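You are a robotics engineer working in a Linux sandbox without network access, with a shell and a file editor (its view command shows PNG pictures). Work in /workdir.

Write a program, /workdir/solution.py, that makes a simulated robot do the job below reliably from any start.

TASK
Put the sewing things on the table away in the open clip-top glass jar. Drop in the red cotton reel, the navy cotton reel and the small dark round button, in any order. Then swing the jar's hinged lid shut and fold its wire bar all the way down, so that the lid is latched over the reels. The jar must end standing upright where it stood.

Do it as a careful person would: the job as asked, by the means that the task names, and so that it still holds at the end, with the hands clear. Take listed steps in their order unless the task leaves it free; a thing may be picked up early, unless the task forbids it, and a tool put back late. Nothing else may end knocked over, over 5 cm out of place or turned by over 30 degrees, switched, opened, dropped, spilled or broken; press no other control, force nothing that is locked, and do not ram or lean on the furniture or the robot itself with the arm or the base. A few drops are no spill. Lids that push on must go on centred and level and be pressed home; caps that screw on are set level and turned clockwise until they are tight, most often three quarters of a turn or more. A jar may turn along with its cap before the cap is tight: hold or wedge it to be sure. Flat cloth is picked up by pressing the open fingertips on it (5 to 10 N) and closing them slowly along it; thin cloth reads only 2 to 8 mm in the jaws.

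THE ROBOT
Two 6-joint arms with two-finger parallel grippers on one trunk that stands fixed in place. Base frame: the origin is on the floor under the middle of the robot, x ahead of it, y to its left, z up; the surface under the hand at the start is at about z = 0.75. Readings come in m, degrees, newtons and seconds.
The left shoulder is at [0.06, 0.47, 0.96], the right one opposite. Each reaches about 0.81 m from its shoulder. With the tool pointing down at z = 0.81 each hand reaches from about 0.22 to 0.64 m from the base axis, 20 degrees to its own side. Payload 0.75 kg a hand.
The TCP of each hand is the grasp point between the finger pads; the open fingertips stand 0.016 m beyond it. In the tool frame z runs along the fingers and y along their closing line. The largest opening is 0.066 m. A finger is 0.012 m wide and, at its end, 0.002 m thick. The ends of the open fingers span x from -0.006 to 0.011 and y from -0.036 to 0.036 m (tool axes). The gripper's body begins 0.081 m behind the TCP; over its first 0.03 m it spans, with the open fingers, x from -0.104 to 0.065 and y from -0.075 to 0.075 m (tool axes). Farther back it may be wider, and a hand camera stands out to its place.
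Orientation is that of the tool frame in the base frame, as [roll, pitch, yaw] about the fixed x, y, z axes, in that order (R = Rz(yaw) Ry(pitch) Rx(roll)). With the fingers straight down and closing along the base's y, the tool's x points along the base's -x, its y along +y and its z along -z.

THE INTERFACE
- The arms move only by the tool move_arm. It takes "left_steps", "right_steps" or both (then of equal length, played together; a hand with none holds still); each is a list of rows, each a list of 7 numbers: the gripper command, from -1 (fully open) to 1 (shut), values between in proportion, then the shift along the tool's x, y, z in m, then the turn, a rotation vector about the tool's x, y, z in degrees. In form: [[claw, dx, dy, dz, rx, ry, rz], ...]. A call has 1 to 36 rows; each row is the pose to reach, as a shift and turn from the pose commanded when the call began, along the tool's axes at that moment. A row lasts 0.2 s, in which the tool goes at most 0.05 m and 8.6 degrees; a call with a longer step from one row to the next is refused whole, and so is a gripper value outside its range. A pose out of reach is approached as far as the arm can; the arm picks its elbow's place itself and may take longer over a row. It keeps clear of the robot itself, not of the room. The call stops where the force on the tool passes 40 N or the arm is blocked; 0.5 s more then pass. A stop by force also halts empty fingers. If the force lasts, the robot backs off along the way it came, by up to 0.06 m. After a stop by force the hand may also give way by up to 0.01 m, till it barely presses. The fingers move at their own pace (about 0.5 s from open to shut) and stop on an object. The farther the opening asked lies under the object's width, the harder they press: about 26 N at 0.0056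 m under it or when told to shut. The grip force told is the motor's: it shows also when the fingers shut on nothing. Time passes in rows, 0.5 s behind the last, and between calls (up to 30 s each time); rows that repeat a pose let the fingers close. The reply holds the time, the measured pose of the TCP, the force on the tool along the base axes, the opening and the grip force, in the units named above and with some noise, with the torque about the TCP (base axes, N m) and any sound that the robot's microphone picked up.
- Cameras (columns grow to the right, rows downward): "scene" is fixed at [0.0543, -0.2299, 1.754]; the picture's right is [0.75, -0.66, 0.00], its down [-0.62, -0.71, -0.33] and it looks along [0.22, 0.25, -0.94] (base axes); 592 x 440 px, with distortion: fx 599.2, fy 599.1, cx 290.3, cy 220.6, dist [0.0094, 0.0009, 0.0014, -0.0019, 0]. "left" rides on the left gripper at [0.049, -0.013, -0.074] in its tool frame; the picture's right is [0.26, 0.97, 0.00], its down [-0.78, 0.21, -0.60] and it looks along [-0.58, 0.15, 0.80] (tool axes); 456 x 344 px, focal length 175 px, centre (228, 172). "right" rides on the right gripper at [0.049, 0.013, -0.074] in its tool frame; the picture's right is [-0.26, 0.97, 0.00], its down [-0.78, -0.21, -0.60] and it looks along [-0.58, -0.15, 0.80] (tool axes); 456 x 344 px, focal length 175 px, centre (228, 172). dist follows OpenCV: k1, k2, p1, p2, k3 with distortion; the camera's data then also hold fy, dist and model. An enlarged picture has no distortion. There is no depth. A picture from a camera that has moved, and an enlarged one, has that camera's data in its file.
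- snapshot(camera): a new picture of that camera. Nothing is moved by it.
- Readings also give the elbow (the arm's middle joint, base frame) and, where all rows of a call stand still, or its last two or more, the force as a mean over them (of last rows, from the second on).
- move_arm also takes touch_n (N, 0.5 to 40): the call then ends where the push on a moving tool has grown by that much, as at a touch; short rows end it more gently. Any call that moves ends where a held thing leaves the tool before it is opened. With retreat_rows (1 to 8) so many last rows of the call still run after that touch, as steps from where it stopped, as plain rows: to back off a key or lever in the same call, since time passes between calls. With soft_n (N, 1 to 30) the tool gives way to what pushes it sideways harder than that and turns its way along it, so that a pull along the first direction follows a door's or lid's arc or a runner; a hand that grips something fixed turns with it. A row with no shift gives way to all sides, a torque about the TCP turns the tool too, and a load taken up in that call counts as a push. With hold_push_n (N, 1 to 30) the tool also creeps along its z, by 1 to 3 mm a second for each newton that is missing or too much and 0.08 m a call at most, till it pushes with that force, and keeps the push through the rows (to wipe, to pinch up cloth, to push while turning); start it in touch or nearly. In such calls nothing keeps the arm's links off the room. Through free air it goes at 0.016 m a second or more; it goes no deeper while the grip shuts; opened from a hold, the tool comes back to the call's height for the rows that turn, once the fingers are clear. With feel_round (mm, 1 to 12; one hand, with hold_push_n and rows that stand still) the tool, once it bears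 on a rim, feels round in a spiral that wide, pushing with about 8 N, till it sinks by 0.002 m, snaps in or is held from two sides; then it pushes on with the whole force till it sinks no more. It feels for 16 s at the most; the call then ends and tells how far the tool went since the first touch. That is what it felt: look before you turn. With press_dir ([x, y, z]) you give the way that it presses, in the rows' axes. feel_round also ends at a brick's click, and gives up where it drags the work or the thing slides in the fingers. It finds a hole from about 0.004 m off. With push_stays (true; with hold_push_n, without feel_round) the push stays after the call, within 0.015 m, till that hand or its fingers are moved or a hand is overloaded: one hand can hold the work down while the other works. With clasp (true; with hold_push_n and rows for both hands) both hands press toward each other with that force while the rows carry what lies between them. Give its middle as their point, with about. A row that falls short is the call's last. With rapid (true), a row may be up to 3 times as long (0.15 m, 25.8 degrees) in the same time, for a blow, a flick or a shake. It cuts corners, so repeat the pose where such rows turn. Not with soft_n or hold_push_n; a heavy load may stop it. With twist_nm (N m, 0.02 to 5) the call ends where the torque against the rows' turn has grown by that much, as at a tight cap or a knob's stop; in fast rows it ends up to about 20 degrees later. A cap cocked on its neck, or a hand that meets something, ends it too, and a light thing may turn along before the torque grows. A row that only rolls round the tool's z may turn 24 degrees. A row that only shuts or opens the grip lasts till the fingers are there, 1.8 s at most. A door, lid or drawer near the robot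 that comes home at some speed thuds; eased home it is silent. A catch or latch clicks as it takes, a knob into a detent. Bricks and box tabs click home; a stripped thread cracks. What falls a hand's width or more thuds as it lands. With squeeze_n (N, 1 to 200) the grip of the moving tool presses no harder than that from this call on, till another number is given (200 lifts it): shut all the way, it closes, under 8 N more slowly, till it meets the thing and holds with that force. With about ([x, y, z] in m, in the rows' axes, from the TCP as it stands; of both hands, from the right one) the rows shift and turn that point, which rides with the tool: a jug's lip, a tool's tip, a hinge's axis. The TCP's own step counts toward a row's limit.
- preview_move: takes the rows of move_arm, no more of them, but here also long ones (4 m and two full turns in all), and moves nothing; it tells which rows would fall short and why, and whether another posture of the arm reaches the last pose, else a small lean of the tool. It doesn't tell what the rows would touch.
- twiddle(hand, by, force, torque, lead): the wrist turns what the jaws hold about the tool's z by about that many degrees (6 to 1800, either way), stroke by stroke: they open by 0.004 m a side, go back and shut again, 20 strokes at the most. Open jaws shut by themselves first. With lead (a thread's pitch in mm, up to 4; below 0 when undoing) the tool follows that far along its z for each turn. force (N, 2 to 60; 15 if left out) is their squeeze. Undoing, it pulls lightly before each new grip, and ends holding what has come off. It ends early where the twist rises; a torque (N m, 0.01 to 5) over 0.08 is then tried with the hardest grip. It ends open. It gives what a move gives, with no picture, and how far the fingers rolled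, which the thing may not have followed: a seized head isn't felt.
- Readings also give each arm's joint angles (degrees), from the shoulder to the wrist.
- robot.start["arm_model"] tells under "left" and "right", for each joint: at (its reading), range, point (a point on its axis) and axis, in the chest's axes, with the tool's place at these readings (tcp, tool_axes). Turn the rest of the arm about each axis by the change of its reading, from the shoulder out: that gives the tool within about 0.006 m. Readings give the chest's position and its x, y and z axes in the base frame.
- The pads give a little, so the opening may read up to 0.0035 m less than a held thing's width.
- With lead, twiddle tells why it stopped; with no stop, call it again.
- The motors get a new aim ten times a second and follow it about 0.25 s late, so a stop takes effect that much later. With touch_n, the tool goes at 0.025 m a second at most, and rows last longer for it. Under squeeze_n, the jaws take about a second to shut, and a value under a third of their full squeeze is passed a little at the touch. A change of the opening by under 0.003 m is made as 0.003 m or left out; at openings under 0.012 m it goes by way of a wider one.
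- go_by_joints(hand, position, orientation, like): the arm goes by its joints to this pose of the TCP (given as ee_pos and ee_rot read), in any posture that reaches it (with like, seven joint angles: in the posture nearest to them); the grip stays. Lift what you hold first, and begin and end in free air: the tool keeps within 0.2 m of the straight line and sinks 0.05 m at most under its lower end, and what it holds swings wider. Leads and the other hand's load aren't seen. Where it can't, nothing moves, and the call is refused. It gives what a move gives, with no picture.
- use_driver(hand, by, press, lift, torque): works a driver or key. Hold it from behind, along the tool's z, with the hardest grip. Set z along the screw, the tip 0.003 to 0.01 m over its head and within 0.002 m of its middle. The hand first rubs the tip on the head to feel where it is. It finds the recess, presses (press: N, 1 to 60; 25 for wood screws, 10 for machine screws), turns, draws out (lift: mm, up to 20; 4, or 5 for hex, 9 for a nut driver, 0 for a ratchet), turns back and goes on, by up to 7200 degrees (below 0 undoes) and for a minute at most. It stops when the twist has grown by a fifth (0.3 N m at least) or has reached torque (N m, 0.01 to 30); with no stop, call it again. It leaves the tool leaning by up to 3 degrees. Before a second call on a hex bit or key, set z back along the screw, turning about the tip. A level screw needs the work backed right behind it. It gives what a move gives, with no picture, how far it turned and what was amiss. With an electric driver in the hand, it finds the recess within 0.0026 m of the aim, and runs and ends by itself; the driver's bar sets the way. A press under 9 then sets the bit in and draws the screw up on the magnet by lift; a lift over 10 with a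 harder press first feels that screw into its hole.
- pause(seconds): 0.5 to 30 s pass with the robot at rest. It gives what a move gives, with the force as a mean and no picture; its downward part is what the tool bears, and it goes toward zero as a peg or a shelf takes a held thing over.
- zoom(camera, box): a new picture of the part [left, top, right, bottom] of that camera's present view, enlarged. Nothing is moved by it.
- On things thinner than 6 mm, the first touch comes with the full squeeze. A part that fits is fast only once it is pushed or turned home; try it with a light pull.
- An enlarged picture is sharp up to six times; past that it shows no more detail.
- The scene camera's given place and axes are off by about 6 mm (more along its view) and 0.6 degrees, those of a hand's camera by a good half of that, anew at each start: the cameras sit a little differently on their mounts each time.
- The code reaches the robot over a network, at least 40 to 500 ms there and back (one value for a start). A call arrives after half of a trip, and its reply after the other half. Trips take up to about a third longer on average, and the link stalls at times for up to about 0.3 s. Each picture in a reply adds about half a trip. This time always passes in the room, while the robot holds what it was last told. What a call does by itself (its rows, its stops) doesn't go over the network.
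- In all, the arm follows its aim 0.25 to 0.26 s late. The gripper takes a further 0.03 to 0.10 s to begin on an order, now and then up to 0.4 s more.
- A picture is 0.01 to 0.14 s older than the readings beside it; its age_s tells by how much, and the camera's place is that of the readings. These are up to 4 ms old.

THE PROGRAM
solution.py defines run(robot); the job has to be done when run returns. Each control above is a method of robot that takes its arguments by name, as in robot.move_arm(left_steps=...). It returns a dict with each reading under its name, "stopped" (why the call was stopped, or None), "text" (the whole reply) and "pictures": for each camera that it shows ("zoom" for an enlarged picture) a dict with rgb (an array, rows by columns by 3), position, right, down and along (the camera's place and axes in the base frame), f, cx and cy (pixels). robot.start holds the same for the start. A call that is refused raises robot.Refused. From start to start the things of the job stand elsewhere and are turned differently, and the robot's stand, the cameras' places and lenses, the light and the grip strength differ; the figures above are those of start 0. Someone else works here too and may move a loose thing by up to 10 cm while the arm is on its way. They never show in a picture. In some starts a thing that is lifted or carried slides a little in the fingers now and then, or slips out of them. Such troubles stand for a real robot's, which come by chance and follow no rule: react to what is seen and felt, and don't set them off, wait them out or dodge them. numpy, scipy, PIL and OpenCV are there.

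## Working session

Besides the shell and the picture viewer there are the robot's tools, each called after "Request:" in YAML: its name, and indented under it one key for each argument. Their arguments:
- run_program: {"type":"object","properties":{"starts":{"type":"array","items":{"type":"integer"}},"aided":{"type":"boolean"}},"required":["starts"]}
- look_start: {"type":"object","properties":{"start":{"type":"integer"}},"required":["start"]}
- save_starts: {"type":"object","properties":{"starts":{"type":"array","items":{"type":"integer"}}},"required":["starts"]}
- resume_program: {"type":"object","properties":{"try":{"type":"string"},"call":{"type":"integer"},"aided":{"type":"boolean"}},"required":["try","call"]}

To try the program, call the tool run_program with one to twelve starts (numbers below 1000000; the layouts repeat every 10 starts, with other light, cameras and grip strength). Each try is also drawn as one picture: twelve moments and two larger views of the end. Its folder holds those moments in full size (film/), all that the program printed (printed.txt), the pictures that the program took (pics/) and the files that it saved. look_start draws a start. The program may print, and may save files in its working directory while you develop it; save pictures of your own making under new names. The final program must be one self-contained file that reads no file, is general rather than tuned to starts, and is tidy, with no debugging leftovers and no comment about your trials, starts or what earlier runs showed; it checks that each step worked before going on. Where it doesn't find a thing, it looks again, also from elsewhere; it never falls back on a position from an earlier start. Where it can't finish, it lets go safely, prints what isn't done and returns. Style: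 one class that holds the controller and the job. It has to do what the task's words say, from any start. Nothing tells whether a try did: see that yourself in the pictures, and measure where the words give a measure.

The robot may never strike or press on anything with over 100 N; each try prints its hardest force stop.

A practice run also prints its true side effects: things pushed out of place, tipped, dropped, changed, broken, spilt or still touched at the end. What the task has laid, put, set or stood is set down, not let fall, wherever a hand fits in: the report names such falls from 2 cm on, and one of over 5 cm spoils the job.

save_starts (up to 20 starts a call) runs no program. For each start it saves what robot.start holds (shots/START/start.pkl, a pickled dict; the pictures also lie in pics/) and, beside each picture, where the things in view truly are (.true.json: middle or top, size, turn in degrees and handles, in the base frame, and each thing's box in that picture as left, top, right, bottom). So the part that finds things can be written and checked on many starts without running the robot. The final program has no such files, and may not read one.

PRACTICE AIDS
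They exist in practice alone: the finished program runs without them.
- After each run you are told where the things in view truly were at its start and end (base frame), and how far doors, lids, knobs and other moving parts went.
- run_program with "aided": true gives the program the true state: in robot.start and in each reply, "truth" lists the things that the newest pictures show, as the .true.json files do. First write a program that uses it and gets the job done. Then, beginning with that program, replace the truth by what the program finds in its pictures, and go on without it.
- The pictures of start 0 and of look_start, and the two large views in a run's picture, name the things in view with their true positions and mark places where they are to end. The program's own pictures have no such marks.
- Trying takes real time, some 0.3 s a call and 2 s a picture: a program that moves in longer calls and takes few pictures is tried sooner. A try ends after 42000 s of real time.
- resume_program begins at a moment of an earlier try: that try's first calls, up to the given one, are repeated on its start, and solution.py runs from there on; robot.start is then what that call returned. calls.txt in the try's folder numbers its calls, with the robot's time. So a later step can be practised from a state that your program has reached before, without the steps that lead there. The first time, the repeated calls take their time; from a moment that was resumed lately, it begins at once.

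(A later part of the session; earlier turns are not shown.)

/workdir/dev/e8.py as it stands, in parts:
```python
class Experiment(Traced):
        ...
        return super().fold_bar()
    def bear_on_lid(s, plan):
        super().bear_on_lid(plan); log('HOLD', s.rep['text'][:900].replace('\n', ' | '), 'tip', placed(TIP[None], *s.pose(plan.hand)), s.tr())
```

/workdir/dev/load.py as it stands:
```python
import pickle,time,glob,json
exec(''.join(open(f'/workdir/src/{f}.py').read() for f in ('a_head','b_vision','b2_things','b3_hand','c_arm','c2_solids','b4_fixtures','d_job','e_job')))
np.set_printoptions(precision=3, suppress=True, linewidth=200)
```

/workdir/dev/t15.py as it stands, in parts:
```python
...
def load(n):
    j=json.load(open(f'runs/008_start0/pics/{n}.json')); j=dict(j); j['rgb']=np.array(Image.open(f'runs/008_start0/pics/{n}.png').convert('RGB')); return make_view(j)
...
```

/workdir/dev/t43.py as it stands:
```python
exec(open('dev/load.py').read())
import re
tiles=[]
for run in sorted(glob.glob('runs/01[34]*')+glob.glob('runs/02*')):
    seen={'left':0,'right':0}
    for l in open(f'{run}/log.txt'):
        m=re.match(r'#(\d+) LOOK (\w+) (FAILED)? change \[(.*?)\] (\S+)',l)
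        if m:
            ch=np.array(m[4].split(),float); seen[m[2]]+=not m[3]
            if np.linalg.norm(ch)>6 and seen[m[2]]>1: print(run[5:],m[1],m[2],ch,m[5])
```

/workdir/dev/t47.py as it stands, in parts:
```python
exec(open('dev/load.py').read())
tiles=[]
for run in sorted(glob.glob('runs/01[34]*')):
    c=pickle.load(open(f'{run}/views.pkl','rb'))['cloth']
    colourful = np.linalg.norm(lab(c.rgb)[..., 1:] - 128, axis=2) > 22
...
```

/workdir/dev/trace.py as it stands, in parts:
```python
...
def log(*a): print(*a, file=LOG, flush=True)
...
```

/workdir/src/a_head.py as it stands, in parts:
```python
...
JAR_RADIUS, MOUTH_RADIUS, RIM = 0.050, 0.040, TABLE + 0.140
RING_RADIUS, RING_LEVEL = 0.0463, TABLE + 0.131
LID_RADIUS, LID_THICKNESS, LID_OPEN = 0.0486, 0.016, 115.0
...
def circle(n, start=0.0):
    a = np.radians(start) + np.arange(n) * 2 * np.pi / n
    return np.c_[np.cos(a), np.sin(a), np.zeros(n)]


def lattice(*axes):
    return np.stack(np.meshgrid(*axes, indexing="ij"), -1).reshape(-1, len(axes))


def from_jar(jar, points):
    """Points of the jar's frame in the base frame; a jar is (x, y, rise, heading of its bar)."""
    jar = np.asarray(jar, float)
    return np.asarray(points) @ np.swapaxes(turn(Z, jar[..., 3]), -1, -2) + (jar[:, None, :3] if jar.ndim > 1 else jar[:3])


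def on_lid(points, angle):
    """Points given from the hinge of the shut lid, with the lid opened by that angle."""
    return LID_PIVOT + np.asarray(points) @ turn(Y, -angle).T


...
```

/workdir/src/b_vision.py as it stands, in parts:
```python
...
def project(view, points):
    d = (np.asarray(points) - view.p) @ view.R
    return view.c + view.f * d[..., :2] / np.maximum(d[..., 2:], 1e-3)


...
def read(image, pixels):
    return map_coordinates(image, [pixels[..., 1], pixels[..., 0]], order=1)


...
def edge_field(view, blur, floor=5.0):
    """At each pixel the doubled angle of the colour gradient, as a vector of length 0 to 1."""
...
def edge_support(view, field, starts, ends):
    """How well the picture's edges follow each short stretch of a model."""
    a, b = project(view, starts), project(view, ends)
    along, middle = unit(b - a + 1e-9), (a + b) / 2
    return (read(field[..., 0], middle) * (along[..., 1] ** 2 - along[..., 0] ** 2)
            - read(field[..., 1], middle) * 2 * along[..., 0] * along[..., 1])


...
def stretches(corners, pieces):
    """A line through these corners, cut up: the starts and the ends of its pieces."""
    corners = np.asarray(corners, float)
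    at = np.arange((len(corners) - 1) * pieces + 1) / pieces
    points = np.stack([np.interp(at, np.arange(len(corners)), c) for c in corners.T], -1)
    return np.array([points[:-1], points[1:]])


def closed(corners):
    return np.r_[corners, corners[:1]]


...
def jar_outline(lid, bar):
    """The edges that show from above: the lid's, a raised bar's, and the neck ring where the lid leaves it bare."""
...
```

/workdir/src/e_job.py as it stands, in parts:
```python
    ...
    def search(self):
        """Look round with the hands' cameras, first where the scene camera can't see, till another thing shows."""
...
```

View /workdir/tmp/m.png

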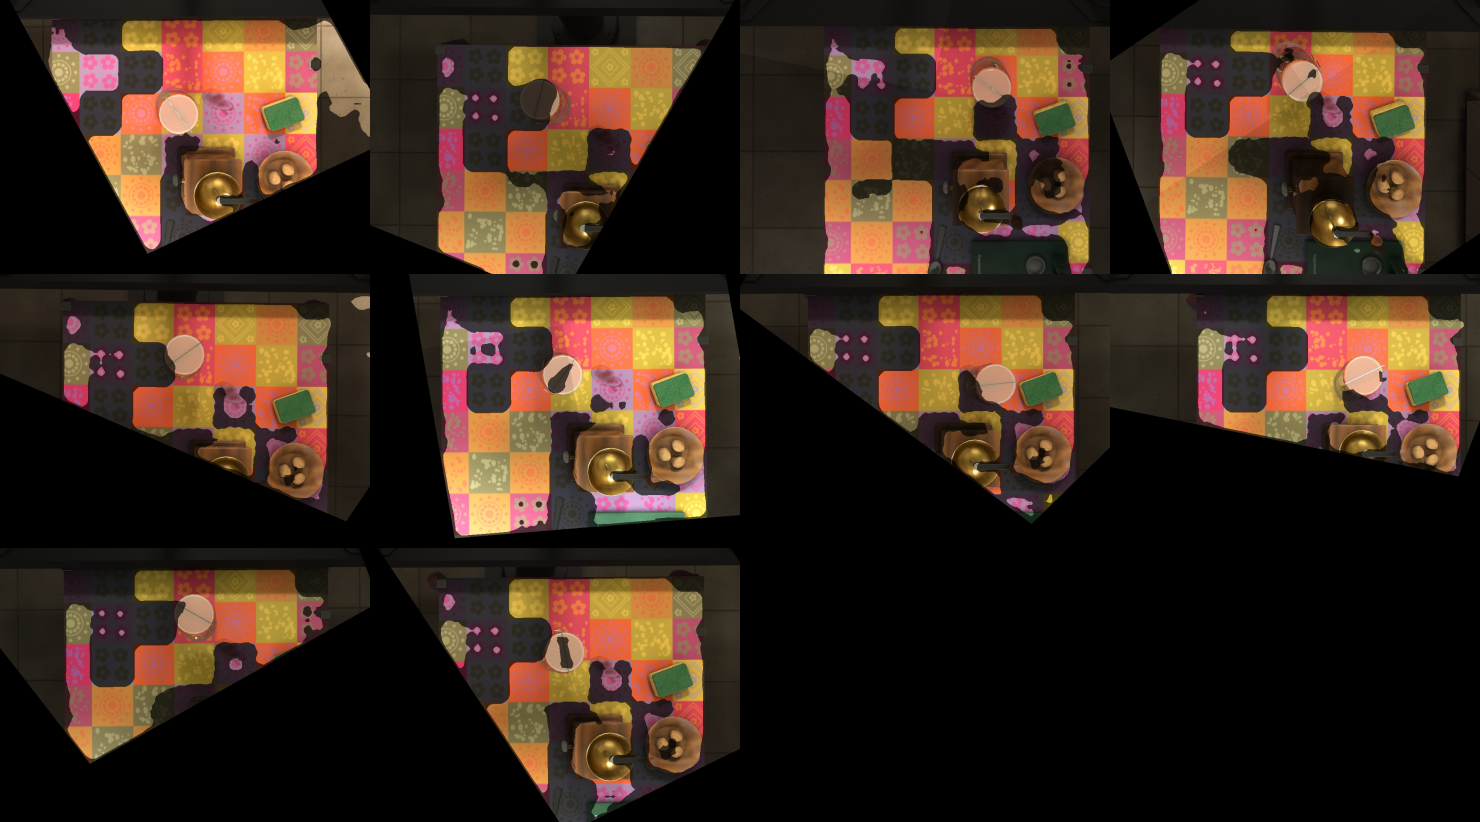

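Request:
run_program:
  starts: [57,58,59,60,61,62,63,64,65,66]
  aided: true

```text
start 57: the program ran to its end; ended at 401 s after 286 calls; force stops 0; side effects: none; picture: runs/022_start57/film.png
truly, at the start (base frame, m): red cotton reel middle [0.31, 0.339, 0.767], turned 39.0 degrees; empty preserving jar middle [0.415, 0.153, 0.82], turned -154.0 degrees; navy cotton reel middle [0.355, -0.216, 0.767], turned 8.0 degrees; coat button middle [0.275, 0.137, 0.752], turned 100.0 degrees; empty preserving jar lid middle [0.449, 0.082, 0.932], turned to 115.0 degrees (shut 0.0, open 115.0); empty preserving jar clip middle [0.384, 0.217, 0.888], turned to 110.0 degrees (shut 0.0, open 110.0); coffee mill crank middle [0.6, 0.207, 0.944], turned to -0.0 degrees (shut 0.0, open 360.0); sponge middle [0.43, 0.35, 0.766]; hand coffee mill middle [0.6, 0.15, 0.833], turned 0.0 degrees
truly, at the end (base frame, m): red cotton reel middle [0.427, 0.175, 0.769], turned -117.0 degrees; empty preserving jar middle [0.416, 0.152, 0.82], turned -155.0 degrees; navy cotton reel middle [0.392, 0.144, 0.769], turned 19.0 degrees; coat button middle [0.416, 0.151, 0.757], turned 48.0 degrees; empty preserving jar lid middle [0.416, 0.152, 0.899], turned to -0.0 degrees (shut 0.0, open 115.0); empty preserving jar clip middle [0.393, 0.201, 0.858], turned to 0.2 degrees (shut 0.0, open 110.0); sponge middle [0.43, 0.35, 0.766]; coffee mill crank middle [0.6, 0.207, 0.944], turned to -0.0 degrees (shut 0.0, open 360.0); walnut middle [0.578, 0.362, 0.769], turned -120.0 degrees
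truly, parts that move: empty preserving jar lid turns from 0 (shut) to 115 (open) degrees: 115 at the start, -0 to 115 on the way, -0 at the end; empty preserving jar clip turns from 0 (shut) to 110 (open) degrees: 110 at the start, 0.2 to 110 on the way, 0.2 at the end; coffee mill crank turns from 0 (shut) to 360 (open) degrees: -0 at the start, -0 to -0 on the way, -0 at the end; nutcracker lever turns from 0 (shut) to 85 (open) degrees: 85 at the start, 85 to 85 on the way, 85 at the end
Setback: the jar isn't where it was seen.

start 58: the program ran to its end; ended at 319 s after 230 calls; force stops 0; side effects: none; picture: runs/022_start58/film.png
truly, at the start (base frame, m): red cotton reel middle [0.351, 0.202, 0.767], turned 69.0 degrees; empty preserving jar middle [0.322, 0.044, 0.82], turned -30.0 degrees; navy cotton reel middle [0.379, -0.145, 0.767], turned -4.0 degrees; coat button middle [0.443, -0.07, 0.752], turned 55.0 degrees; empty preserving jar lid middle [0.361, 0.113, 0.932], turned to 115.0 degrees (shut 0.0, open 115.0); empty preserving jar clip middle [0.287, -0.018, 0.888], turned to 110.0 degrees (shut 0.0, open 110.0); coffee mill crank middle [0.6, 0.157, 0.944], turned to -0.0 degrees (shut 0.0, open 360.0); sponge middle [0.43, 0.3, 0.766]
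truly, at the end (base frame, m): red cotton reel middle [0.341, 0.065, 0.775], turned 51.0 degrees; empty preserving jar middle [0.323, 0.045, 0.82], turned -29.0 degrees; navy cotton reel middle [0.295, 0.04, 0.772], turned -120.0 degrees; coat button middle [0.353, 0.048, 0.757], turned 50.0 degrees; empty preserving jar lid middle [0.323, 0.045, 0.899], turned to -0.0 degrees (shut 0.0, open 115.0); empty preserving jar clip middle [0.297, -0.002, 0.858], turned to 0.0 degrees (shut 0.0, open 110.0); sponge middle [0.43, 0.3, 0.766]; coffee mill crank middle [0.6, 0.157, 0.944], turned to -0.0 degrees (shut 0.0, open 360.0)
truly, parts that move: empty preserving jar lid turns from 0 (shut) to 115 (open) degrees: 115 at the start, -0 to 115 on the way, -0 at the end; empty preserving jar clip turns from 0 (shut) to 110 (open) degrees: 110 at the start, -0 to 110 on the way, 0 at the end; coffee mill crank turns from 0 (shut) to 360 (open) degrees: -0 at the start, -0 to -0 on the way, -0 at the end; nutcracker lever turns from 0 (shut) to 85 (open) degrees: 85 at the start, 85 to 85 on the way, 85 at the end

start 59: the program ran to its end; ended at 350 s after 230 calls; force stops 0; side effects: none; picture: runs/022_start59/film.png
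truly, at the start (base frame, m): red cotton reel middle [0.328, 0.115, 0.767], turned -136.0 degrees; empty preserving jar middle [0.407, -0.004, 0.82], turned -81.0 degrees; navy cotton reel middle [0.503, -0.084, 0.767], turned -106.0 degrees; coat button middle [0.459, -0.153, 0.752], turned -11.0 degrees; empty preserving jar lid middle [0.485, 0.008, 0.932], turned to 115.0 degrees (shut 0.0, open 115.0); empty preserving jar clip middle [0.337, -0.015, 0.888], turned to 110.0 degrees (shut 0.0, open 110.0); coffee mill crank middle [0.65, 0.157, 0.944], turned to -0.0 degrees (shut 0.0, open 360.0); sponge middle [0.48, 0.3, 0.766]
truly, at the end (base frame, m): red cotton reel middle [0.427, -0.021, 0.774], turned -172.0 degrees; empty preserving jar middle [0.407, -0.004, 0.82], turned -81.0 degrees; navy cotton reel middle [0.395, 0.013, 0.776], turned 112.0 degrees; coat button middle [0.421, 0.004, 0.757], turned 22.0 degrees; empty preserving jar lid middle [0.407, -0.004, 0.899], turned to -0.0 degrees (shut 0.0, open 115.0); empty preserving jar clip middle [0.354, -0.013, 0.858], turned to -0.0 degrees (shut 0.0, open 110.0); sponge middle [0.48, 0.3, 0.766]
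truly, parts that move: empty preserving jar lid turns from 0 (shut) to 115 (open) degrees: 115 at the start, -0 to 115 on the way, -0 at the end; empty preserving jar clip turns from 0 (shut) to 110 (open) degrees: 110 at the start, -0 to 110 on the way, -0 at the end; coffee mill crank turns from 0 (shut) to 360 (open) degrees: -0 at the start, -0 to -0 on the way, -0 at the end; nutcracker lever turns from 0 (shut) to 85 (open) degrees: 85 at the start, 85 to 85 on the way, 85 at the end; torch crank turns from 0 (shut) to 360 (open) degrees: 0 at the start, 0 to 0 on the way, 0 at the end

start 60: the program ran to its end; ended at 387 s after 253 calls; force stops 0; side effects: none; picture: runs/022_start60/film.png
truly, at the start (base frame, m): red cotton reel middle [0.404, 0.036, 0.767], turned 158.0 degrees; empty preserving jar middle [0.277, -0.022, 0.82], turned -139.0 degrees; navy cotton reel middle [0.412, -0.271, 0.767], turned -37.0 degrees; coat button middle [0.356, -0.221, 0.752], turned -113.0 degrees; empty preserving jar lid middle [0.328, -0.082, 0.932], turned to 115.0 degrees (shut 0.0, open 115.0); empty preserving jar clip middle [0.231, 0.032, 0.888], turned to 110.0 degrees (shut 0.0, open 110.0); coffee mill crank middle [0.6, 0.107, 0.944], turned to -0.0 degrees (shut 0.0, open 360.0); sponge middle [0.43, 0.25, 0.766]; hand coffee mill middle [0.6, 0.05, 0.833], turned 0.0 degrees; coffee mill drawer middle [0.6, 0.025, 0.792], turned 0.0 degrees
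truly, at the end (base frame, m): red cotton reel middle [0.259, -0.026, 0.771], turned 118.0 degrees; empty preserving jar middle [0.278, -0.023, 0.82], turned -139.0 degrees; navy cotton reel middle [0.301, -0.022, 0.771], turned -86.0 degrees; coat button middle [0.276, -0.025, 0.757], turned 167.0 degrees; empty preserving jar lid middle [0.278, -0.023, 0.899], turned to -0.0 degrees (shut 0.0, open 115.0); empty preserving jar clip middle [0.243, 0.018, 0.858], turned to 0.2 degrees (shut 0.0, open 110.0); sponge middle [0.43, 0.25, 0.766]
truly, parts that move: empty preserving jar lid turns from 0 (shut) to 115 (open) degrees: 115 at the start, -0 to 115 on the way, -0 at the end; empty preserving jar clip turns from 0 (shut) to 110 (open) degrees: 110 at the start, 0.2 to 110 on the way, 0.2 at the end; coffee mill crank turns from 0 (shut) to 360 (open) degrees: -0 at the start, -0 to -0 on the way, -0 at the end; nutcracker lever turns from 0 (shut) to 85 (open) degrees: 85 at the start, 85 to 85 on the way, 85 at the end
Setback: the reel isn't where it was seen.

start 61: the program ran to its end; ended at 377 s after 243 calls; force stops 0; side effects: none; picture: runs/022_start61/film.png
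truly, at the start (base frame, m): red cotton reel middle [0.451, 0.134, 0.767], turned 7.0 degrees; empty preserving jar middle [0.362, 0.001, 0.82], turned 36.0 degrees; navy cotton reel middle [0.441, -0.121, 0.767], turned -107.0 degrees; coat button middle [0.256, -0.166, 0.752], turned -126.0 degrees; empty preserving jar lid middle [0.316, 0.065, 0.932], turned to 115.0 degrees (shut 0.0, open 115.0); empty preserving jar clip middle [0.404, -0.056, 0.888], turned to 110.0 degrees (shut 0.0, open 110.0); coffee mill crank middle [0.65, 0.157, 0.944], turned to -0.0 degrees (shut 0.0, open 360.0); sponge middle [0.48, 0.3, 0.766]
truly, at the end (base frame, m): red cotton reel middle [0.356, -0.016, 0.769], turned -24.0 degrees; empty preserving jar middle [0.362, 0.001, 0.82], turned 36.0 degrees; navy cotton reel middle [0.367, 0.013, 0.772], turned 28.0 degrees; coat button middle [0.344, 0.026, 0.757], turned -91.0 degrees; empty preserving jar lid middle [0.362, 0.001, 0.899], turned to -0.0 degrees (shut 0.0, open 115.0); empty preserving jar clip middle [0.394, -0.043, 0.858], turned to 0.2 degrees (shut 0.0, open 110.0); sponge middle [0.48, 0.3, 0.766]
truly, parts that move: empty preserving jar lid turns from 0 (shut) to 115 (open) degrees: 115 at the start, -0 to 115 on the way, -0 at the end; empty preserving jar clip turns from 0 (shut) to 110 (open) degrees: 110 at the start, 0.2 to 110 on the way, 0.2 at the end; coffee mill crank turns from 0 (shut) to 360 (open) degrees: -0 at the start, -0 to -0 on the way, -0 at the end; nutcracker lever turns from 0 (shut) to 85 (open) degrees: 85 at the start, 85 to 85 on the way, 85 at the end
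Setback: the reel isn't where it was seen.

start 62: the program ran to its end; ended at 360 s after 225 calls; force stops 0; side effects: none; picture: runs/022_start62/film.png
truly, at the start (base frame, m): red cotton reel middle [0.375, 0.072, 0.767], turned 37.0 degrees; empty preserving jar middle [0.41, -0.04, 0.82], turned 126.0 degrees; navy cotton reel middle [0.233, -0.171, 0.767], turned 139.0 degrees; coat button middle [0.41, -0.166, 0.752], turned 159.0 degrees; empty preserving jar lid middle [0.346, -0.087, 0.932], turned to 115.0 degrees (shut 0.0, open 115.0); empty preserving jar clip middle [0.467, 0.002, 0.888], turned to 110.0 degrees (shut 0.0, open 110.0); coffee mill crank middle [0.6, 0.107, 0.944], turned to -0.0 degrees (shut 0.0, open 360.0); sponge middle [0.43, 0.25, 0.766]; hand coffee mill middle [0.6, 0.05, 0.833], turned 0.0 degrees; coffee mill drawer middle [0.6, 0.025, 0.792], turned 0.0 degrees
truly, at the end (base frame, m): red cotton reel middle [0.42, -0.062, 0.769], turned 15.0 degrees; empty preserving jar middle [0.41, -0.04, 0.82], turned 126.0 degrees; navy cotton reel middle [0.388, -0.038, 0.769], turned 104.0 degrees; coat button middle [0.42, -0.028, 0.757], turned -51.0 degrees; empty preserving jar lid middle [0.41, -0.04, 0.899], turned to -0.0 degrees (shut 0.0, open 115.0); empty preserving jar clip middle [0.454, -0.008, 0.858], turned to -0.0 degrees (shut 0.0, open 110.0); sponge middle [0.43, 0.25, 0.766]
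truly, parts that move: empty preserving jar lid turns from 0 (shut) to 115 (open) degrees: 115 at the start, -0 to 115 on the way, -0 at the end; empty preserving jar clip turns from 0 (shut) to 110 (open) degrees: 110 at the start, -0 to 110 on the way, -0 at the end; coffee mill crank turns from 0 (shut) to 360 (open) degrees: -0 at the start, -0 to -0 on the way, -0 at the end; nutcracker lever turns from 0 (shut) to 85 (open) degrees: 85 at the start, 85 to 85 on the way, 85 at the end

start 63: the program ran to its end; ended at 357 s after 240 calls; force stops 0; side effects: none; picture: runs/022_start63/film.png
truly, at the start (base frame, m): red cotton reel middle [0.488, 0.147, 0.767], turned -35.0 degrees; empty preserving jar middle [0.41, -0.008, 0.82], turned 76.0 degrees; navy cotton reel middle [0.586, -0.204, 0.767], turned -148.0 degrees; coat button middle [0.272, -0.028, 0.752], turned 87.0 degrees; empty preserving jar lid middle [0.334, 0.011, 0.932], turned to 115.0 degrees (shut 0.0, open 115.0); empty preserving jar clip middle [0.479, -0.025, 0.888], turned to 110.0 degrees (shut 0.0, open 110.0); coffee mill crank middle [0.7, 0.157, 0.944], turned to -0.0 degrees (shut 0.0, open 360.0)
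truly, at the end (base frame, m): red cotton reel middle [0.389, -0.002, 0.769], turned 28.0 degrees; empty preserving jar middle [0.41, -0.008, 0.82], turned 76.0 degrees; empty preserving jar lid middle [0.41, -0.008, 0.899], turned to -0.0 degrees (shut 0.0, open 115.0); empty preserving jar clip middle [0.462, -0.021, 0.858], turned to 0.2 degrees (shut 0.0, open 110.0); sponge middle [0.53, 0.3, 0.766]
truly, parts that move: empty preserving jar lid turns from 0 (shut) to 115 (open) degrees: 115 at the start, -0 to 115 on the way, -0 at the end; empty preserving jar clip turns from 0 (shut) to 110 (open) degrees: 110 at the start, 0.2 to 110 on the way, 0.2 at the end; coffee mill crank turns from 0 (shut) to 360 (open) degrees: -0 at the start, -0 to -0 on the way, -0 at the end

start 64: the program ran to its end; ended at 412 s after 232 calls; force stops 0; side effects: none; picture: runs/022_start64/film.png
truly, at the start (base frame, m): red cotton reel middle [0.213, 0.151, 0.767], turned 43.0 degrees; empty preserving jar middle [0.374, -0.011, 0.82], turned 54.0 degrees; navy cotton reel middle [0.409, -0.224, 0.767], turned 48.0 degrees; coat button middle [0.242, 0.067, 0.752], turned 150.0 degrees; empty preserving jar lid middle [0.31, 0.035, 0.932], turned to 115.0 degrees (shut 0.0, open 115.0); empty preserving jar clip middle [0.431, -0.052, 0.888], turned to 110.0 degrees (shut 0.0, open 110.0); coffee mill crank middle [0.6, 0.157, 0.944], turned to -0.0 degrees (shut 0.0, open 360.0); sponge middle [0.43, 0.3, 0.766]; hand coffee mill middle [0.6, 0.1, 0.833], turned 0.0 degrees
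truly, at the end (base frame, m): red cotton reel middle [0.365, -0.033, 0.769], turned 158.0 degrees; empty preserving jar middle [0.374, -0.011, 0.82], turned 54.0 degrees; empty preserving jar lid middle [0.374, -0.011, 0.899], turned to -0.0 degrees (shut 0.0, open 115.0); empty preserving jar clip middle [0.417, -0.042, 0.858], turned to -0.0 degrees (shut 0.0, open 110.0); sponge middle [0.43, 0.3, 0.766]
truly, parts that move: empty preserving jar lid turns from 0 (shut) to 115 (open) degrees: 115 at the start, -0 to 115 on the way, -0 at the end; empty preserving jar clip turns from 0 (shut) to 110 (open) degrees: 110 at the start, -0 to 110 on the way, -0 at the end; coffee mill crank turns from 0 (shut) to 360 (open) degrees: -0 at the start, -0 to -0 on the way, -0 at the end; nutcracker lever turns from 0 (shut) to 85 (open) degrees: 85 at the start, 85 to 85 on the way, 85 at the end

start 65: the program ran to its end; ended at 287 s after 211 calls; force stops 0; side effects: none; picture: runs/022_start65/film.png
truly, at the start (base frame, m): red cotton reel middle [0.295, 0.155, 0.767], turned -57.0 degrees; empty preserving jar middle [0.416, 0.146, 0.82], turned 7.0 degrees; navy cotton reel middle [0.295, -0.146, 0.767], turned -115.0 degrees; coat button middle [0.279, 0.046, 0.752], turned -102.0 degrees; empty preserving jar lid middle [0.406, 0.224, 0.932], turned to 115.0 degrees (shut 0.0, open 115.0); empty preserving jar clip middle [0.425, 0.076, 0.888], turned to 110.0 degrees (shut 0.0, open 110.0); coffee mill crank middle [0.6, 0.157, 0.944], turned to -0.0 degrees (shut 0.0, open 360.0); sponge middle [0.43, 0.3, 0.766]; walnut middle [0.578, 0.312, 0.769], turned -120.0 degrees; walnut middle [0.6, 0.275, 0.769], turned 0.0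 degrees; hand coffee mill middle [0.6, 0.1, 0.833], turned 0.0 degrees; walnut dish middle [0.6, 0.3, 0.768], turned -90.0 degrees; walnut middle [0.622, 0.312, 0.769], turned 120.0 degrees; coffee mill drawer middle [0.6, 0.075, 0.792], turned 0.0 degrees
truly, at the end (base frame, m): red cotton reel middle [0.435, 0.156, 0.769], turned -96.0 degrees; empty preserving jar middle [0.417, 0.147, 0.82], turned 8.0 degrees; navy cotton reel middle [0.415, 0.126, 0.769], turned 99.0 degrees; empty preserving jar lid middle [0.417, 0.147, 0.899], turned to -0.0 degrees (shut 0.0, open 115.0); empty preserving jar clip middle [0.425, 0.094, 0.858], turned to 0.1 degrees (shut 0.0, open 110.0); sponge middle [0.43, 0.3, 0.766]; walnut middle [0.578, 0.312, 0.769], turned -120.0 degrees
truly, parts that move: empty preserving jar lid turns from 0 (shut) to 115 (open) degrees: 115 at the start, -0 to 115 on the way, -0 at the end; empty preserving jar clip turns from 0 (shut) to 110 (open) degrees: 110 at the start, 0.1 to 110 on the way, 0.1 at the end; coffee mill crank turns from 0 (shut) to 360 (open) degrees: -0 at the start, -0 to -0 on the way, -0 at the end; nutcracker lever turns from 0 (shut) to 85 (open) degrees: 85 at the start, 85 to 85 on the way, 85 at the end
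Setback: the left arm was stopped: the button has slipped out of the fingers.

start 66: the program ran to its end; ended at 389 s after 225 calls; force stops 0; side effects: none; picture: runs/022_start66/film.png
truly, at the start (base frame, m): red cotton reel middle [0.308, 0.298, 0.767], turned 30.0 degrees; empty preserving jar middle [0.315, 0.174, 0.82], turned 144.0 degrees; navy cotton reel middle [0.314, -0.084, 0.767], turned -171.0 degrees; coat button middle [0.308, 0.051, 0.752], turned 39.0 degrees; empty preserving jar lid middle [0.269, 0.11, 0.932], turned to 115.0 degrees (shut 0.0, open 115.0); empty preserving jar clip middle [0.356, 0.232, 0.888], turned to 110.0 degrees (shut 0.0, open 110.0); coffee mill crank middle [0.6, 0.207, 0.944], turned to -0.0 degrees (shut 0.0, open 360.0); sponge middle [0.43, 0.35, 0.766]
truly, at the end (base frame, m): red cotton reel middle [0.328, 0.177, 0.772], turned -14.0 degrees; empty preserving jar middle [0.315, 0.174, 0.82], turned 144.0 degrees; empty preserving jar lid middle [0.315, 0.174, 0.899], turned to -0.0 degrees (shut 0.0, open 115.0); empty preserving jar clip middle [0.346, 0.218, 0.858], turned to 0.1 degrees (shut 0.0, open 110.0); sponge middle [0.43, 0.35, 0.766]; coffee mill crank middle [0.6, 0.207, 0.944], turned to -0.0 degrees (shut 0.0, open 360.0); walnut middle [0.578, 0.362, 0.769], turned -120.0 degrees
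truly, parts that move: empty preserving jar lid turns from 0 (shut) to 115 (open) degrees: 115 at the start, -0 to 115 on the way, -0 at the end; empty preserving jar clip turns from 0 (shut) to 110 (open) degrees: 110 at the start, 0.1 to 110 on the way, 0.1 at the end; coffee mill crank turns from 0 (shut) to 360 (open) degrees: -0 at the start, -0 to -0 on the way, -0 at the end; nutcracker lever turns from 0 (shut) to 85 (open) degrees: 85 at the start, 85 to 85 on the way, 85 at the end
```

```bash
cd /workdir; cat > dev/ok.py <<'E'
# verdict from the traced truth
import sys,re,math
for d in sys.argv[1:]:
    L=open(d+'/log.txt').read(); l=L.strip().split('\n')[-1]
    g=lambda k:[float(x) for x in re.search(k+r' ?\[(.*?)\]',l)[1].split(',')]
    j=g('jar'); j0=[float(x) for x in re.search(r'jar \[(.*?)\]',L)[1].split(',')]
    ins=[math.hypot(g(k)[0]-j[0],g(k)[1]-j[1])<.042 for k in ('red','nav','coa')]
    lid,bar=(float(re.search(k+r' (\S+)',l)[1]) for k in ('lid','bar'))
    ev=[x[6:70] for x in L.split('\n') if x.startswith('!!!!!')]
    st=' '.join(f"{k}x{L.count('===== '+k)}" for k,n in (('search',0),('set_down',0),('reach_for',3),('fold_bar',1),('shut_lid',1)) if L.count('===== '+k)>n)
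    print(d[5:],'OK ' if all(ins) and abs(lid)<1 and bar<1 else 'BAD',l.split()[1],f'jar moved {1e3*math.hypot(j[0]-j0[0],j[1]-j0[1]):.0f}',st,'failedlooks',L.count('FAILED'),'tilt' if re.search(r'tilt ([2-9]|\d\d)',L) else '',ev)
E
python dev/ok.py runs/02[012]*; python dev/t43.py | grep 022; grep -B12 -A22 "slipped" runs/022_start65/log.txt | cut -c1-220 | head -60; grep -B6 -A3 "shows_jar False" runs/022_start57/log.txt | cut -c1-200
```

```text
020_start34 OK  233 jar moved 0 searchx1 failedlooks 4  []
020_start50 OK  259 jar moved 0 reach_forx4 failedlooks 1  ["reach_for the reel isn't where it was seen", "deliver the jar isn't where it was seen"]
020_start51 OK  246 jar moved 1 reach_forx4 failedlooks 1  ["reach_for the reel isn't where it was seen"]
021_start52 OK  240 jar moved 3  failedlooks 0  []
021_start53 OK  241 jar moved 3  failedlooks 0 tilt []
021_start55 OK  228 jar moved 2  failedlooks 1 tilt []
021_start56 OK  236 jar moved 3  failedlooks 0  []
022_start57 OK  286 jar moved 1 set_downx1 reach_forx4 shut_lidx2 failedlooks 0  ["shut_lid the jar isn't where it was seen"]
022_start58 OK  230 jar moved 1  failedlooks 0  []
022_start59 OK  230 jar moved 0  failedlooks 0  []
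022_start60 OK  253 jar moved 1 searchx1 reach_forx4 failedlooks 0  ["reach_for the reel isn't where it was seen"]
022_start61 OK  243 jar moved 0 reach_forx4 failedlooks 0  ["reach_for the reel isn't where it was seen"]
022_start62 OK  225 jar moved 0  failedlooks 0 tilt []
022_start63 OK  240 jar moved 0 searchx1 failedlooks 0  []
022_start64 OK  232 jar moved 0  failedlooks 0  []
022_start65 OK  211 jar moved 1  failedlooks 1  ['deliver the left arm was stopped: the button has slipped out of ']
022_start66 OK  225 jar moved 0  failedlooks 0  []
022_start58 39 right [ 5.7 -0.3  5.1] 0.6
022_start59 80 left [ 3.1 -5.   3. ] 0.5
022_start60 37 right [-2.5 -6.1 -3. ] 0.6
022_start60 60 right [-6.4  3.8  0.4] 0.9
022_start60 122 left [ 7.6 -6.4  5.1] 0.7
022_start61 119 left [ 6.8 -0.1  3.1] 0.2
022_start66 37 left [ 8.8 -1.2  2.5] 0.6
022_start66 77 left [4.6 4.9 1.5] 0.3
#54 t72 mv l1 [0.2736 0.0432 0.7977] err [-1.3 -0.9  0.2] 0.3 F 9 gap 0.0224 coa[0.282,0.046,0.782]/1 
#55 t73 mv l1 [0.2774 0.0407 0.8228] err [-0.9 -0.4  0.2] 0.1 F 10 gap 0.0224 coa[0.286,0.043,0.807]/1 
#56 t75 mv l1 [0.2811 0.0382 0.8479] err [ 0.2 -0.1 -0.1] 0.2 F 9 gap 0.0224 coa[0.291,0.041,0.832]/1 
===== deliver #56 left
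TRAVEL left [0.4005 0.1443 0.9834] [lean 10 to -3 yaw -105]
#57 t76 mv l2 [0.2813 0.0381 0.8878] err [ 0.6  0.3 -0.8] 0.4 F 9 gap 0.0224 coa[0.291,0.041,0.871]/1 
#59 t82 mv l21 [0.4005 0.1443 0.9834] err [ 0.4 -0.3  0.3] 0.2 F 17 gap 0.0224 coa[0.417,0.149,0.968]/11 
#60 LOOK left  change [0.5 3.4 1.4] 0.4 errors [ -1.6  -0.1  -0.5   3.6  -0.3  -4.2 -14.2   1.1  -1.4] matches [62, 227, 237] 
   shows_jar True
#61 t84 mv l1 [0.4025 0.1462 0.9673] err [ 0.4 -0.5  0.7] 0.2 F 7 gap 0.0224 coa[0.419,0.147,0.951]/11 
#62 t86 mv l1 [0.4038 0.1451 0.9494] err [-0.9  0.4 -0.1] 0.1 F 8 gap 0.007 coa[0.427,0.144,0.908]/9 
#63 t87 mv l1 [0.405  0.144  0.9316] err [-2.2  1.9 16.5] 0.2 F 10 gap 0.0 coa[0.409,0.137,0.757]/180 HEARD:thud STOPPED:stopped in row 1 (left hand): the held thing left the tool; the commanded pose is now the measured 
!!!!! deliver the left arm was stopped: the button has slipped out of the fingers
===== review #63
TRAVEL left [0.3  0.45 1.1 ] [lean 0 to 0 yaw -45]
#64 t88 mv l3 [0.3942 0.1463 0.9974] err [ 1.1 -2.5 -2.7] 0.2 F 9 gap 0.0  
#65 t91 mv l11 [0.3  0.45 1.1 ] err [-1.   1.2  6.2] 1.2 F 14 gap 0.0  
#66 t92 mv l1 [0.3  0.45 1.1 ] err [ 1.3  0.9 -2.9] 0.8 F 7 gap 0.0  
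   fit_jar [  0.4104   0.143    0.     273.808 ] d [ 3.8 -3.9  0.  -3. ] support 0.36
   fit_jar [  0.4066   0.1469   0.     276.8464] d [0. 0. 0. 0.] support 0.66
   JAR (array([  0.4066,   0.1469,   0.    , 276.8464]), 115.0, np.float64(110.0))
SEEN [('reel', array([ 0.2837, -0.1462]), 0.8), ('reel', array([0.2837, 0.1556]), 0.8)] 8 ['reel', 'reel', 'button'] 
   floor_changed True
===== reach_for #71 left reel cost 4.5
#72 grip left 0.066 -> 0.0661 0.1  
TRAVEL left [0.273  0.1449 0.8547] [lean 8 to 45 yaw -135]
#73 t102 mv l14 [0.273  0.1449 0.9847] err [-1.9  2.5 -1.1] 0.5 F 4 gap 0.0661  
#74 t103 mv l5 [0.273  0.1449 0.8547] err [-0.3 -2.1  2.3] 0.4 F 10 gap 0.0661  
#75 LOOK left  change [-0.8  0.5  0.3] 0.2 errors [ -1.6  -0.3  -0.2   3.5  -0.6  -4.2 -14.1   1.2  -0.9] matches [298, 351, 313] 
   spot reel (array([0.2832, 0.156 , 0.767 ]), array([-0.5,  0.4,  0. ]), 0.67)
#76 grip left 0.048 -> 0.0479 0.0  
#77 t107 mv l1 [0.2741 0.1457 0.8416] err [ 1.2 -1.8  2.4] 0.7 F 7 gap 0.0479  
#78 t108 mv l1 [0.2752 0.148  0.827 ] err [ 1.3  0.9 -0.7] 0.4 F 6 gap 0.0479  
#79 LOOK left  change [-0.3  0.2 -0.2] 0.0 errors [ -1.6  -0.3  -0.2   3.5  -0.7  -4.2 -14.5   1.3  -0.8] matches [171, 307, 260] 
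   spot reel (array([0.2834, 0.1557, 0.767 ]), array([ 0.2, -0.3,  0. ]), 0.66)
===== shut_lid #199
PUSH right 5.3 [lean 56 to -30 yaw 89]
#200 grip right 0.0 -> 0.0 21.3  
TRAVEL right [0.4613 0.0318 0.9866] [lean 56 to 86 yaw -155]
#204 t290 mv r49 [0.4613 0.0318 0.9866] err [-0.2 -0.9 -1.1] 0.6 F 23 gap 0.0  
#205 LOOK right  change [-0.1 -0.9  1.6] 0.3 errors [ -1.7  -0.3   0.1   6.3  -1.3   1.  -10.4   5.3   0.6] matches [69, 126, 98] 
   shows_jar False
!!!!! shut_lid the jar isn't where it was seen
===== review #205
TRAVEL right [ 0.3  -0.45  1.1 ] [lean 0 to 0 yaw 45]
--
SEEN [] 8 [] 
===== shut_lid #214
PUSH right 5.3 [lean 56 to -30 yaw 89]
TRAVEL right [0.4612 0.0318 0.9866] [lean 56 to 86 yaw -155]
#217 t320 mv r48 [0.4612 0.0318 0.9866] err [ 1.5 -0.2 -2.5] 0.4 F 23 gap 0.0  
#218 LOOK right  change [-0.1 -0.2  0.8] 0.1 errors [ -1.7  -0.3   0.2   6.3  -1.3   1.  -10.8   5.3   0.5] matches [69, 127, 103] 
   shows_jar False
#219 t323 mv r1 [0.4621 0.0315 0.9704] err [-0.4  1.3  2.1] 0.5 F 8 gap 0.0  
#220 t324 mv r1 [0.4617 0.0316 0.956 ] err [-0.9 -1.  -0.4] 0.5 F 8 gap 0.0  
#221 t325 mv r1 [0.4612 0.0318 0.9416] err [-0.8 -0.1 -0.2] 0.3 F 9 gap 0.0  
```

```bash
cd /workdir && for r in 021_start53 021_start55 022_start62; do echo $r; grep -E -B2 -A2 "tilt ([2-9]|[0-9][0-9])" runs/$r/log.txt | grep -v HOLD | sed -e 's/red\[.*//; s/nav\[.*//; s/coa\[.*//' | cut -c1-170; done; grep -E "=====|SEEN|TRAVEL" runs/022_start60/log.txt | cut -c1-170 | head -50
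```

```text
021_start53
#208 t321 mv l1 [0.4023 0.0053 0.9293] err [ 0.4 -0.3 -0.3] 0.3 F 8 gap 0.0  
#209 t321 mv l1 [0.4032 0.0052 0.9233] err [-0.   0.4 -0.2] 0.2 F 8 gap 0.0  
PUSH right 3.2 [lean 48 to 105 yaw 5]
#211 grip right 0.0 -> 0.0 19.0 
021_start55
#197 t301 mv l1 [0.4044 0.1566 0.9302] err [-0.4  0.3 -1.5] 0.3 F 4 gap 0.0  
#198 t302 mv l1 [0.4051 0.1566 0.9244] err [-0.7  0.1  0.5] 0.3 F 21 gap 0.0  
PUSH right 2.0 [lean 40 to 165 yaw 4]
#200 grip right 0.0 -> 0.0 23.9 
022_start62
#206 t339 mv l1 [0.4872 0.0229 0.8955] err [-1.9 -1.7 -0.1] 0.2 F 7 gap 0.0 bar 82.8 
#207 t340 mv l1 [0.4871 0.0228 0.8902] err [-1.2 -1.1  0.3] 0.4 F 7 gap 0.0 bar 74.6 jar [0.411,-0.04,0.82] 36.0 tilt 1 
#208 t341 mv l1 [0.4864 0.0222 0.885 ] err [0.3 0.4 0.4] 0.2 F 7 gap 0.0 bar 66.8 jar [0.411,-0.039,0.821] 36.0 tilt 2 
#209 t342 mv l1 [0.485  0.0212 0.88  ] err [ 1.1  1.1 -0.3] 0.4 F 9 gap 0.0 bar 56.9 jar [0.412,-0.038,0.822] 36.0 tilt 3 
#210 t343 mv l1 [0.4829 0.0197 0.8754] err [-0.6  0.1 -2.1] 0.3 F 6 gap 0.0 bar 7.0 jar [0.411,-0.039,0.82] 36.0 tilt 0 
#211 t344 mv l1 [0.4804 0.0177 0.8713] err [2.4 1.8 0.4] 0.3 F 6 gap 0.0 jar [0.41,-0.04,0.82] 36.0 tilt 0 
===== survey #0
TRAVEL left [0.44 0.2  1.13] [lean 0 to 0 yaw -30]
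TRAVEL left [0.47 0.2  1.13] [lean 14 to -30 yaw -30]
TRAVEL left [0.5  0.2  1.13] [lean 28 to -30 yaw -30]
TRAVEL left [0.3  0.45 1.1 ] [lean 0 to 0 yaw -45]
TRAVEL right [ 0.44 -0.2   1.13] [lean 0 to 0 yaw 30]
TRAVEL right [ 0.47 -0.2   1.13] [lean 14 to 30 yaw 30]
TRAVEL right [ 0.5  -0.2   1.13] [lean 28 to 30 yaw 30]
===== review #28
TRAVEL right [ 0.3  -0.45  1.1 ] [lean 0 to 0 yaw 45]
SEEN [('reel', array([ 0.4104, -0.2821]), 0.77), ('reel', array([0.3959, 0.0251]), 0.75), ('button', array([ 0.3532, -0.2337]), 0.69)] 8 ['reel', 'reel', 'button'] 
===== reach_for #34 right button cost 2.7
TRAVEL right [ 0.3549 -0.2315  0.846 ] [lean 0 to 0 yaw 53]
===== pick #48 right button cost 2.7
===== deliver #56 right
TRAVEL right [ 0.2735 -0.0361  0.9827] [lean 0 to 0 yaw -15]
===== review #70
TRAVEL right [ 0.3  -0.45  1.1 ] [lean 0 to 0 yaw 45]
SEEN [('reel', array([ 0.4104, -0.2821]), 0.78), ('reel', array([0.3959, 0.0251]), 0.76)] 8 ['reel', 'reel', 'button'] 
===== reach_for #78 right reel cost 3.2
TRAVEL right [ 0.4235 -0.2745  0.8547] [lean 8 to -150 yaw 30]
===== pick #90 right reel cost 3.2
===== deliver #95 right
TRAVEL right [ 0.2739 -0.0335  0.9759] [lean 0 to 0 yaw -15]
===== review #110
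TRAVEL right [ 0.3  -0.45  1.1 ] [lean 0 to 0 yaw 45]
SEEN [('reel', array([0.3959, 0.0251]), 0.76)] 8 ['reel', 'reel'] 
===== reach_for #118 left reel cost 4.1
TRAVEL left [0.4035 0.0382 0.8547] [lean 8 to -120 yaw 60]
===== review #128
TRAVEL left [0.3  0.45 1.1 ] [lean 0 to 0 yaw -45]
SEEN [] 8 ['reel'] 
===== search #136
TRAVEL left [0.31 0.   0.99] [lean 0 to 0 yaw -135]
SEEN [('reel', array([ 0.3949, -0.0575]), 0.66)] 8 ['reel'] 
===== reach_for #140 right reel cost 4.9
TRAVEL left [0.3  0.45 1.1 ] [lean 0 to 0 yaw -45]
TRAVEL right [ 0.425  -0.0968  0.841 ] [lean 32 to 128 yaw -53]
===== pick #154 right reel cost 4.9
===== deliver #159 right
TRAVEL right [ 0.2735 -0.0344  0.9745] [lean 0 to 0 yaw -15]
===== review #172
TRAVEL right [ 0.3  -0.45  1.1 ] [lean 0 to 0 yaw 45]
SEEN [] 8 ['reel'] 
===== shut_lid #180
TRAVEL right [ 0.3648 -0.1317  0.9943] [lean 16 to 162 yaw 43]
===== review #206
TRAVEL right [ 0.3  -0.45  1.1 ] [lean 0 to 0 yaw 45]
SEEN [] 8 [] 
===== fold_bar #216
```

```bash
cd /workdir && grep -o "HOLD.*" runs/021_start5[35]/log.txt | grep -oE "tip \[.*" | cut -c1-150; cat > dev/t48.py <<'E'
exec(open('dev/load.py').read())
import re
rng=np.random.default_rng(0); tiles=[]; A=[];B=[]
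def top_outline(angle):
    return np.concatenate([stretches(on_lid(closed(RING_RADIUS * circle(20)) + [JAR_RADIUS, 0, 0.009], angle), 3),stretches(on_lid([[0, 0, LID_THICKNESS], [2 * JAR_RADIUS, 0, LID_THICKNESS]], angle), 40)],1)
for run in sorted(glob.glob('runs/02*')):
    d=pickle.load(open(f'{run}/views.pkl','rb')); phase={}; cur=None
    for l in open(f'{run}/log.txt'):
        if l.startswith('====='): cur=l.split()[1]; k=0
        m=re.match(r'#(\d+) LOOK',l)
        if m: phase[int(m[1])]=(cur,k); k+=1
    out=[]
    for n,hand,v,pose,jar,lid,bar,T in d['views']:
        if phase[n][0] in('deliver','shut_lid','fold_bar','bear_on_lid') and phase[n][1]==0:
            f=edge_field(v,1.5,8.)
            def sup(j,o):
                a,b=from_jar(j,o[0]),from_jar(j,o[1]); px=project(v,(a+b)/2); vis=read(v.seen.astype(np.float32),px)>.9
                return ((edge_support(v,f,a,b)*vis).sum(-1)/np.maximum(vis.sum(-1),1)).max()
            near=lattice(*[np.arange(-.004,.0041,.002)]*2,[0],[0])
            s=sup(jar+near,jar_outline(lid,bar)); t=sup(jar+near,top_outline(lid))
            if phase[n][0]=='shut_lid' or s<.25: out.append(f'{phase[n][0][0]} {s:.2f}/{t:.2f}')
            if s<.24 and len(tiles)<6:
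                im=v.rgb.copy()
                for p in project(v,from_jar(jar,jar_outline(lid,bar)[0])): cv2.circle(im,tuple(np.round(p).astype(int).tolist()),1,(0,255,0),-1)
                for p in project(v,from_jar(jar,top_outline(lid)[0])): cv2.circle(im,tuple(np.round(p).astype(int).tolist()),1,(0,0,255),-1)
                tiles.append(im)
    print(run[-8:],' | '.join(out))
tiles+=[tiles[0]*0]*6
cv2.imwrite('tmp/m.png',np.vstack([np.hstack(tiles[i:i+3]) for i in range(0,6,3)])[...,::-1])
E
python dev/t48.py
```

```text
tip [[ 0.4072 -0.0062  0.9086]] jar [0.411,-0.011,0.821] -13.0 tilt 2 red[0.395,0.008,0.771]/92 nav[0.424,-0.018,0.77]/92 coa[0.423,0.01,0.768]/63
tip [[0.4026 0.1515 0.9108]] jar [0.417,0.145,0.821] -81.0 tilt 2 red[0.41,0.119,0.77]/91 nav[0.417,0.166,0.773]/99 coa[0.413,0.155,0.759]/2
_start34 s 0.34/0.36
_start50 d 0.09/0.05 | d 0.10/0.04 | s 0.44/0.16
_start51 s 0.41/0.20
_start52 s 0.44/0.06
_start53 s 0.36/0.23
_start55 s 0.36/0.25
_start56 s 0.27/0.26
_start57 s 0.12/0.30 | s 0.13/0.30
_start58 s 0.42/0.11
_start59 s 0.31/0.38
_start60 s 0.50/0.23
_start61 s 0.41/0.12
_start62 s 0.37/0.35
_start63 s 0.30/0.31
_start64 s 0.40/0.33
_start65 s 0.45/0.19
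_start66 s 0.31/0.28
```

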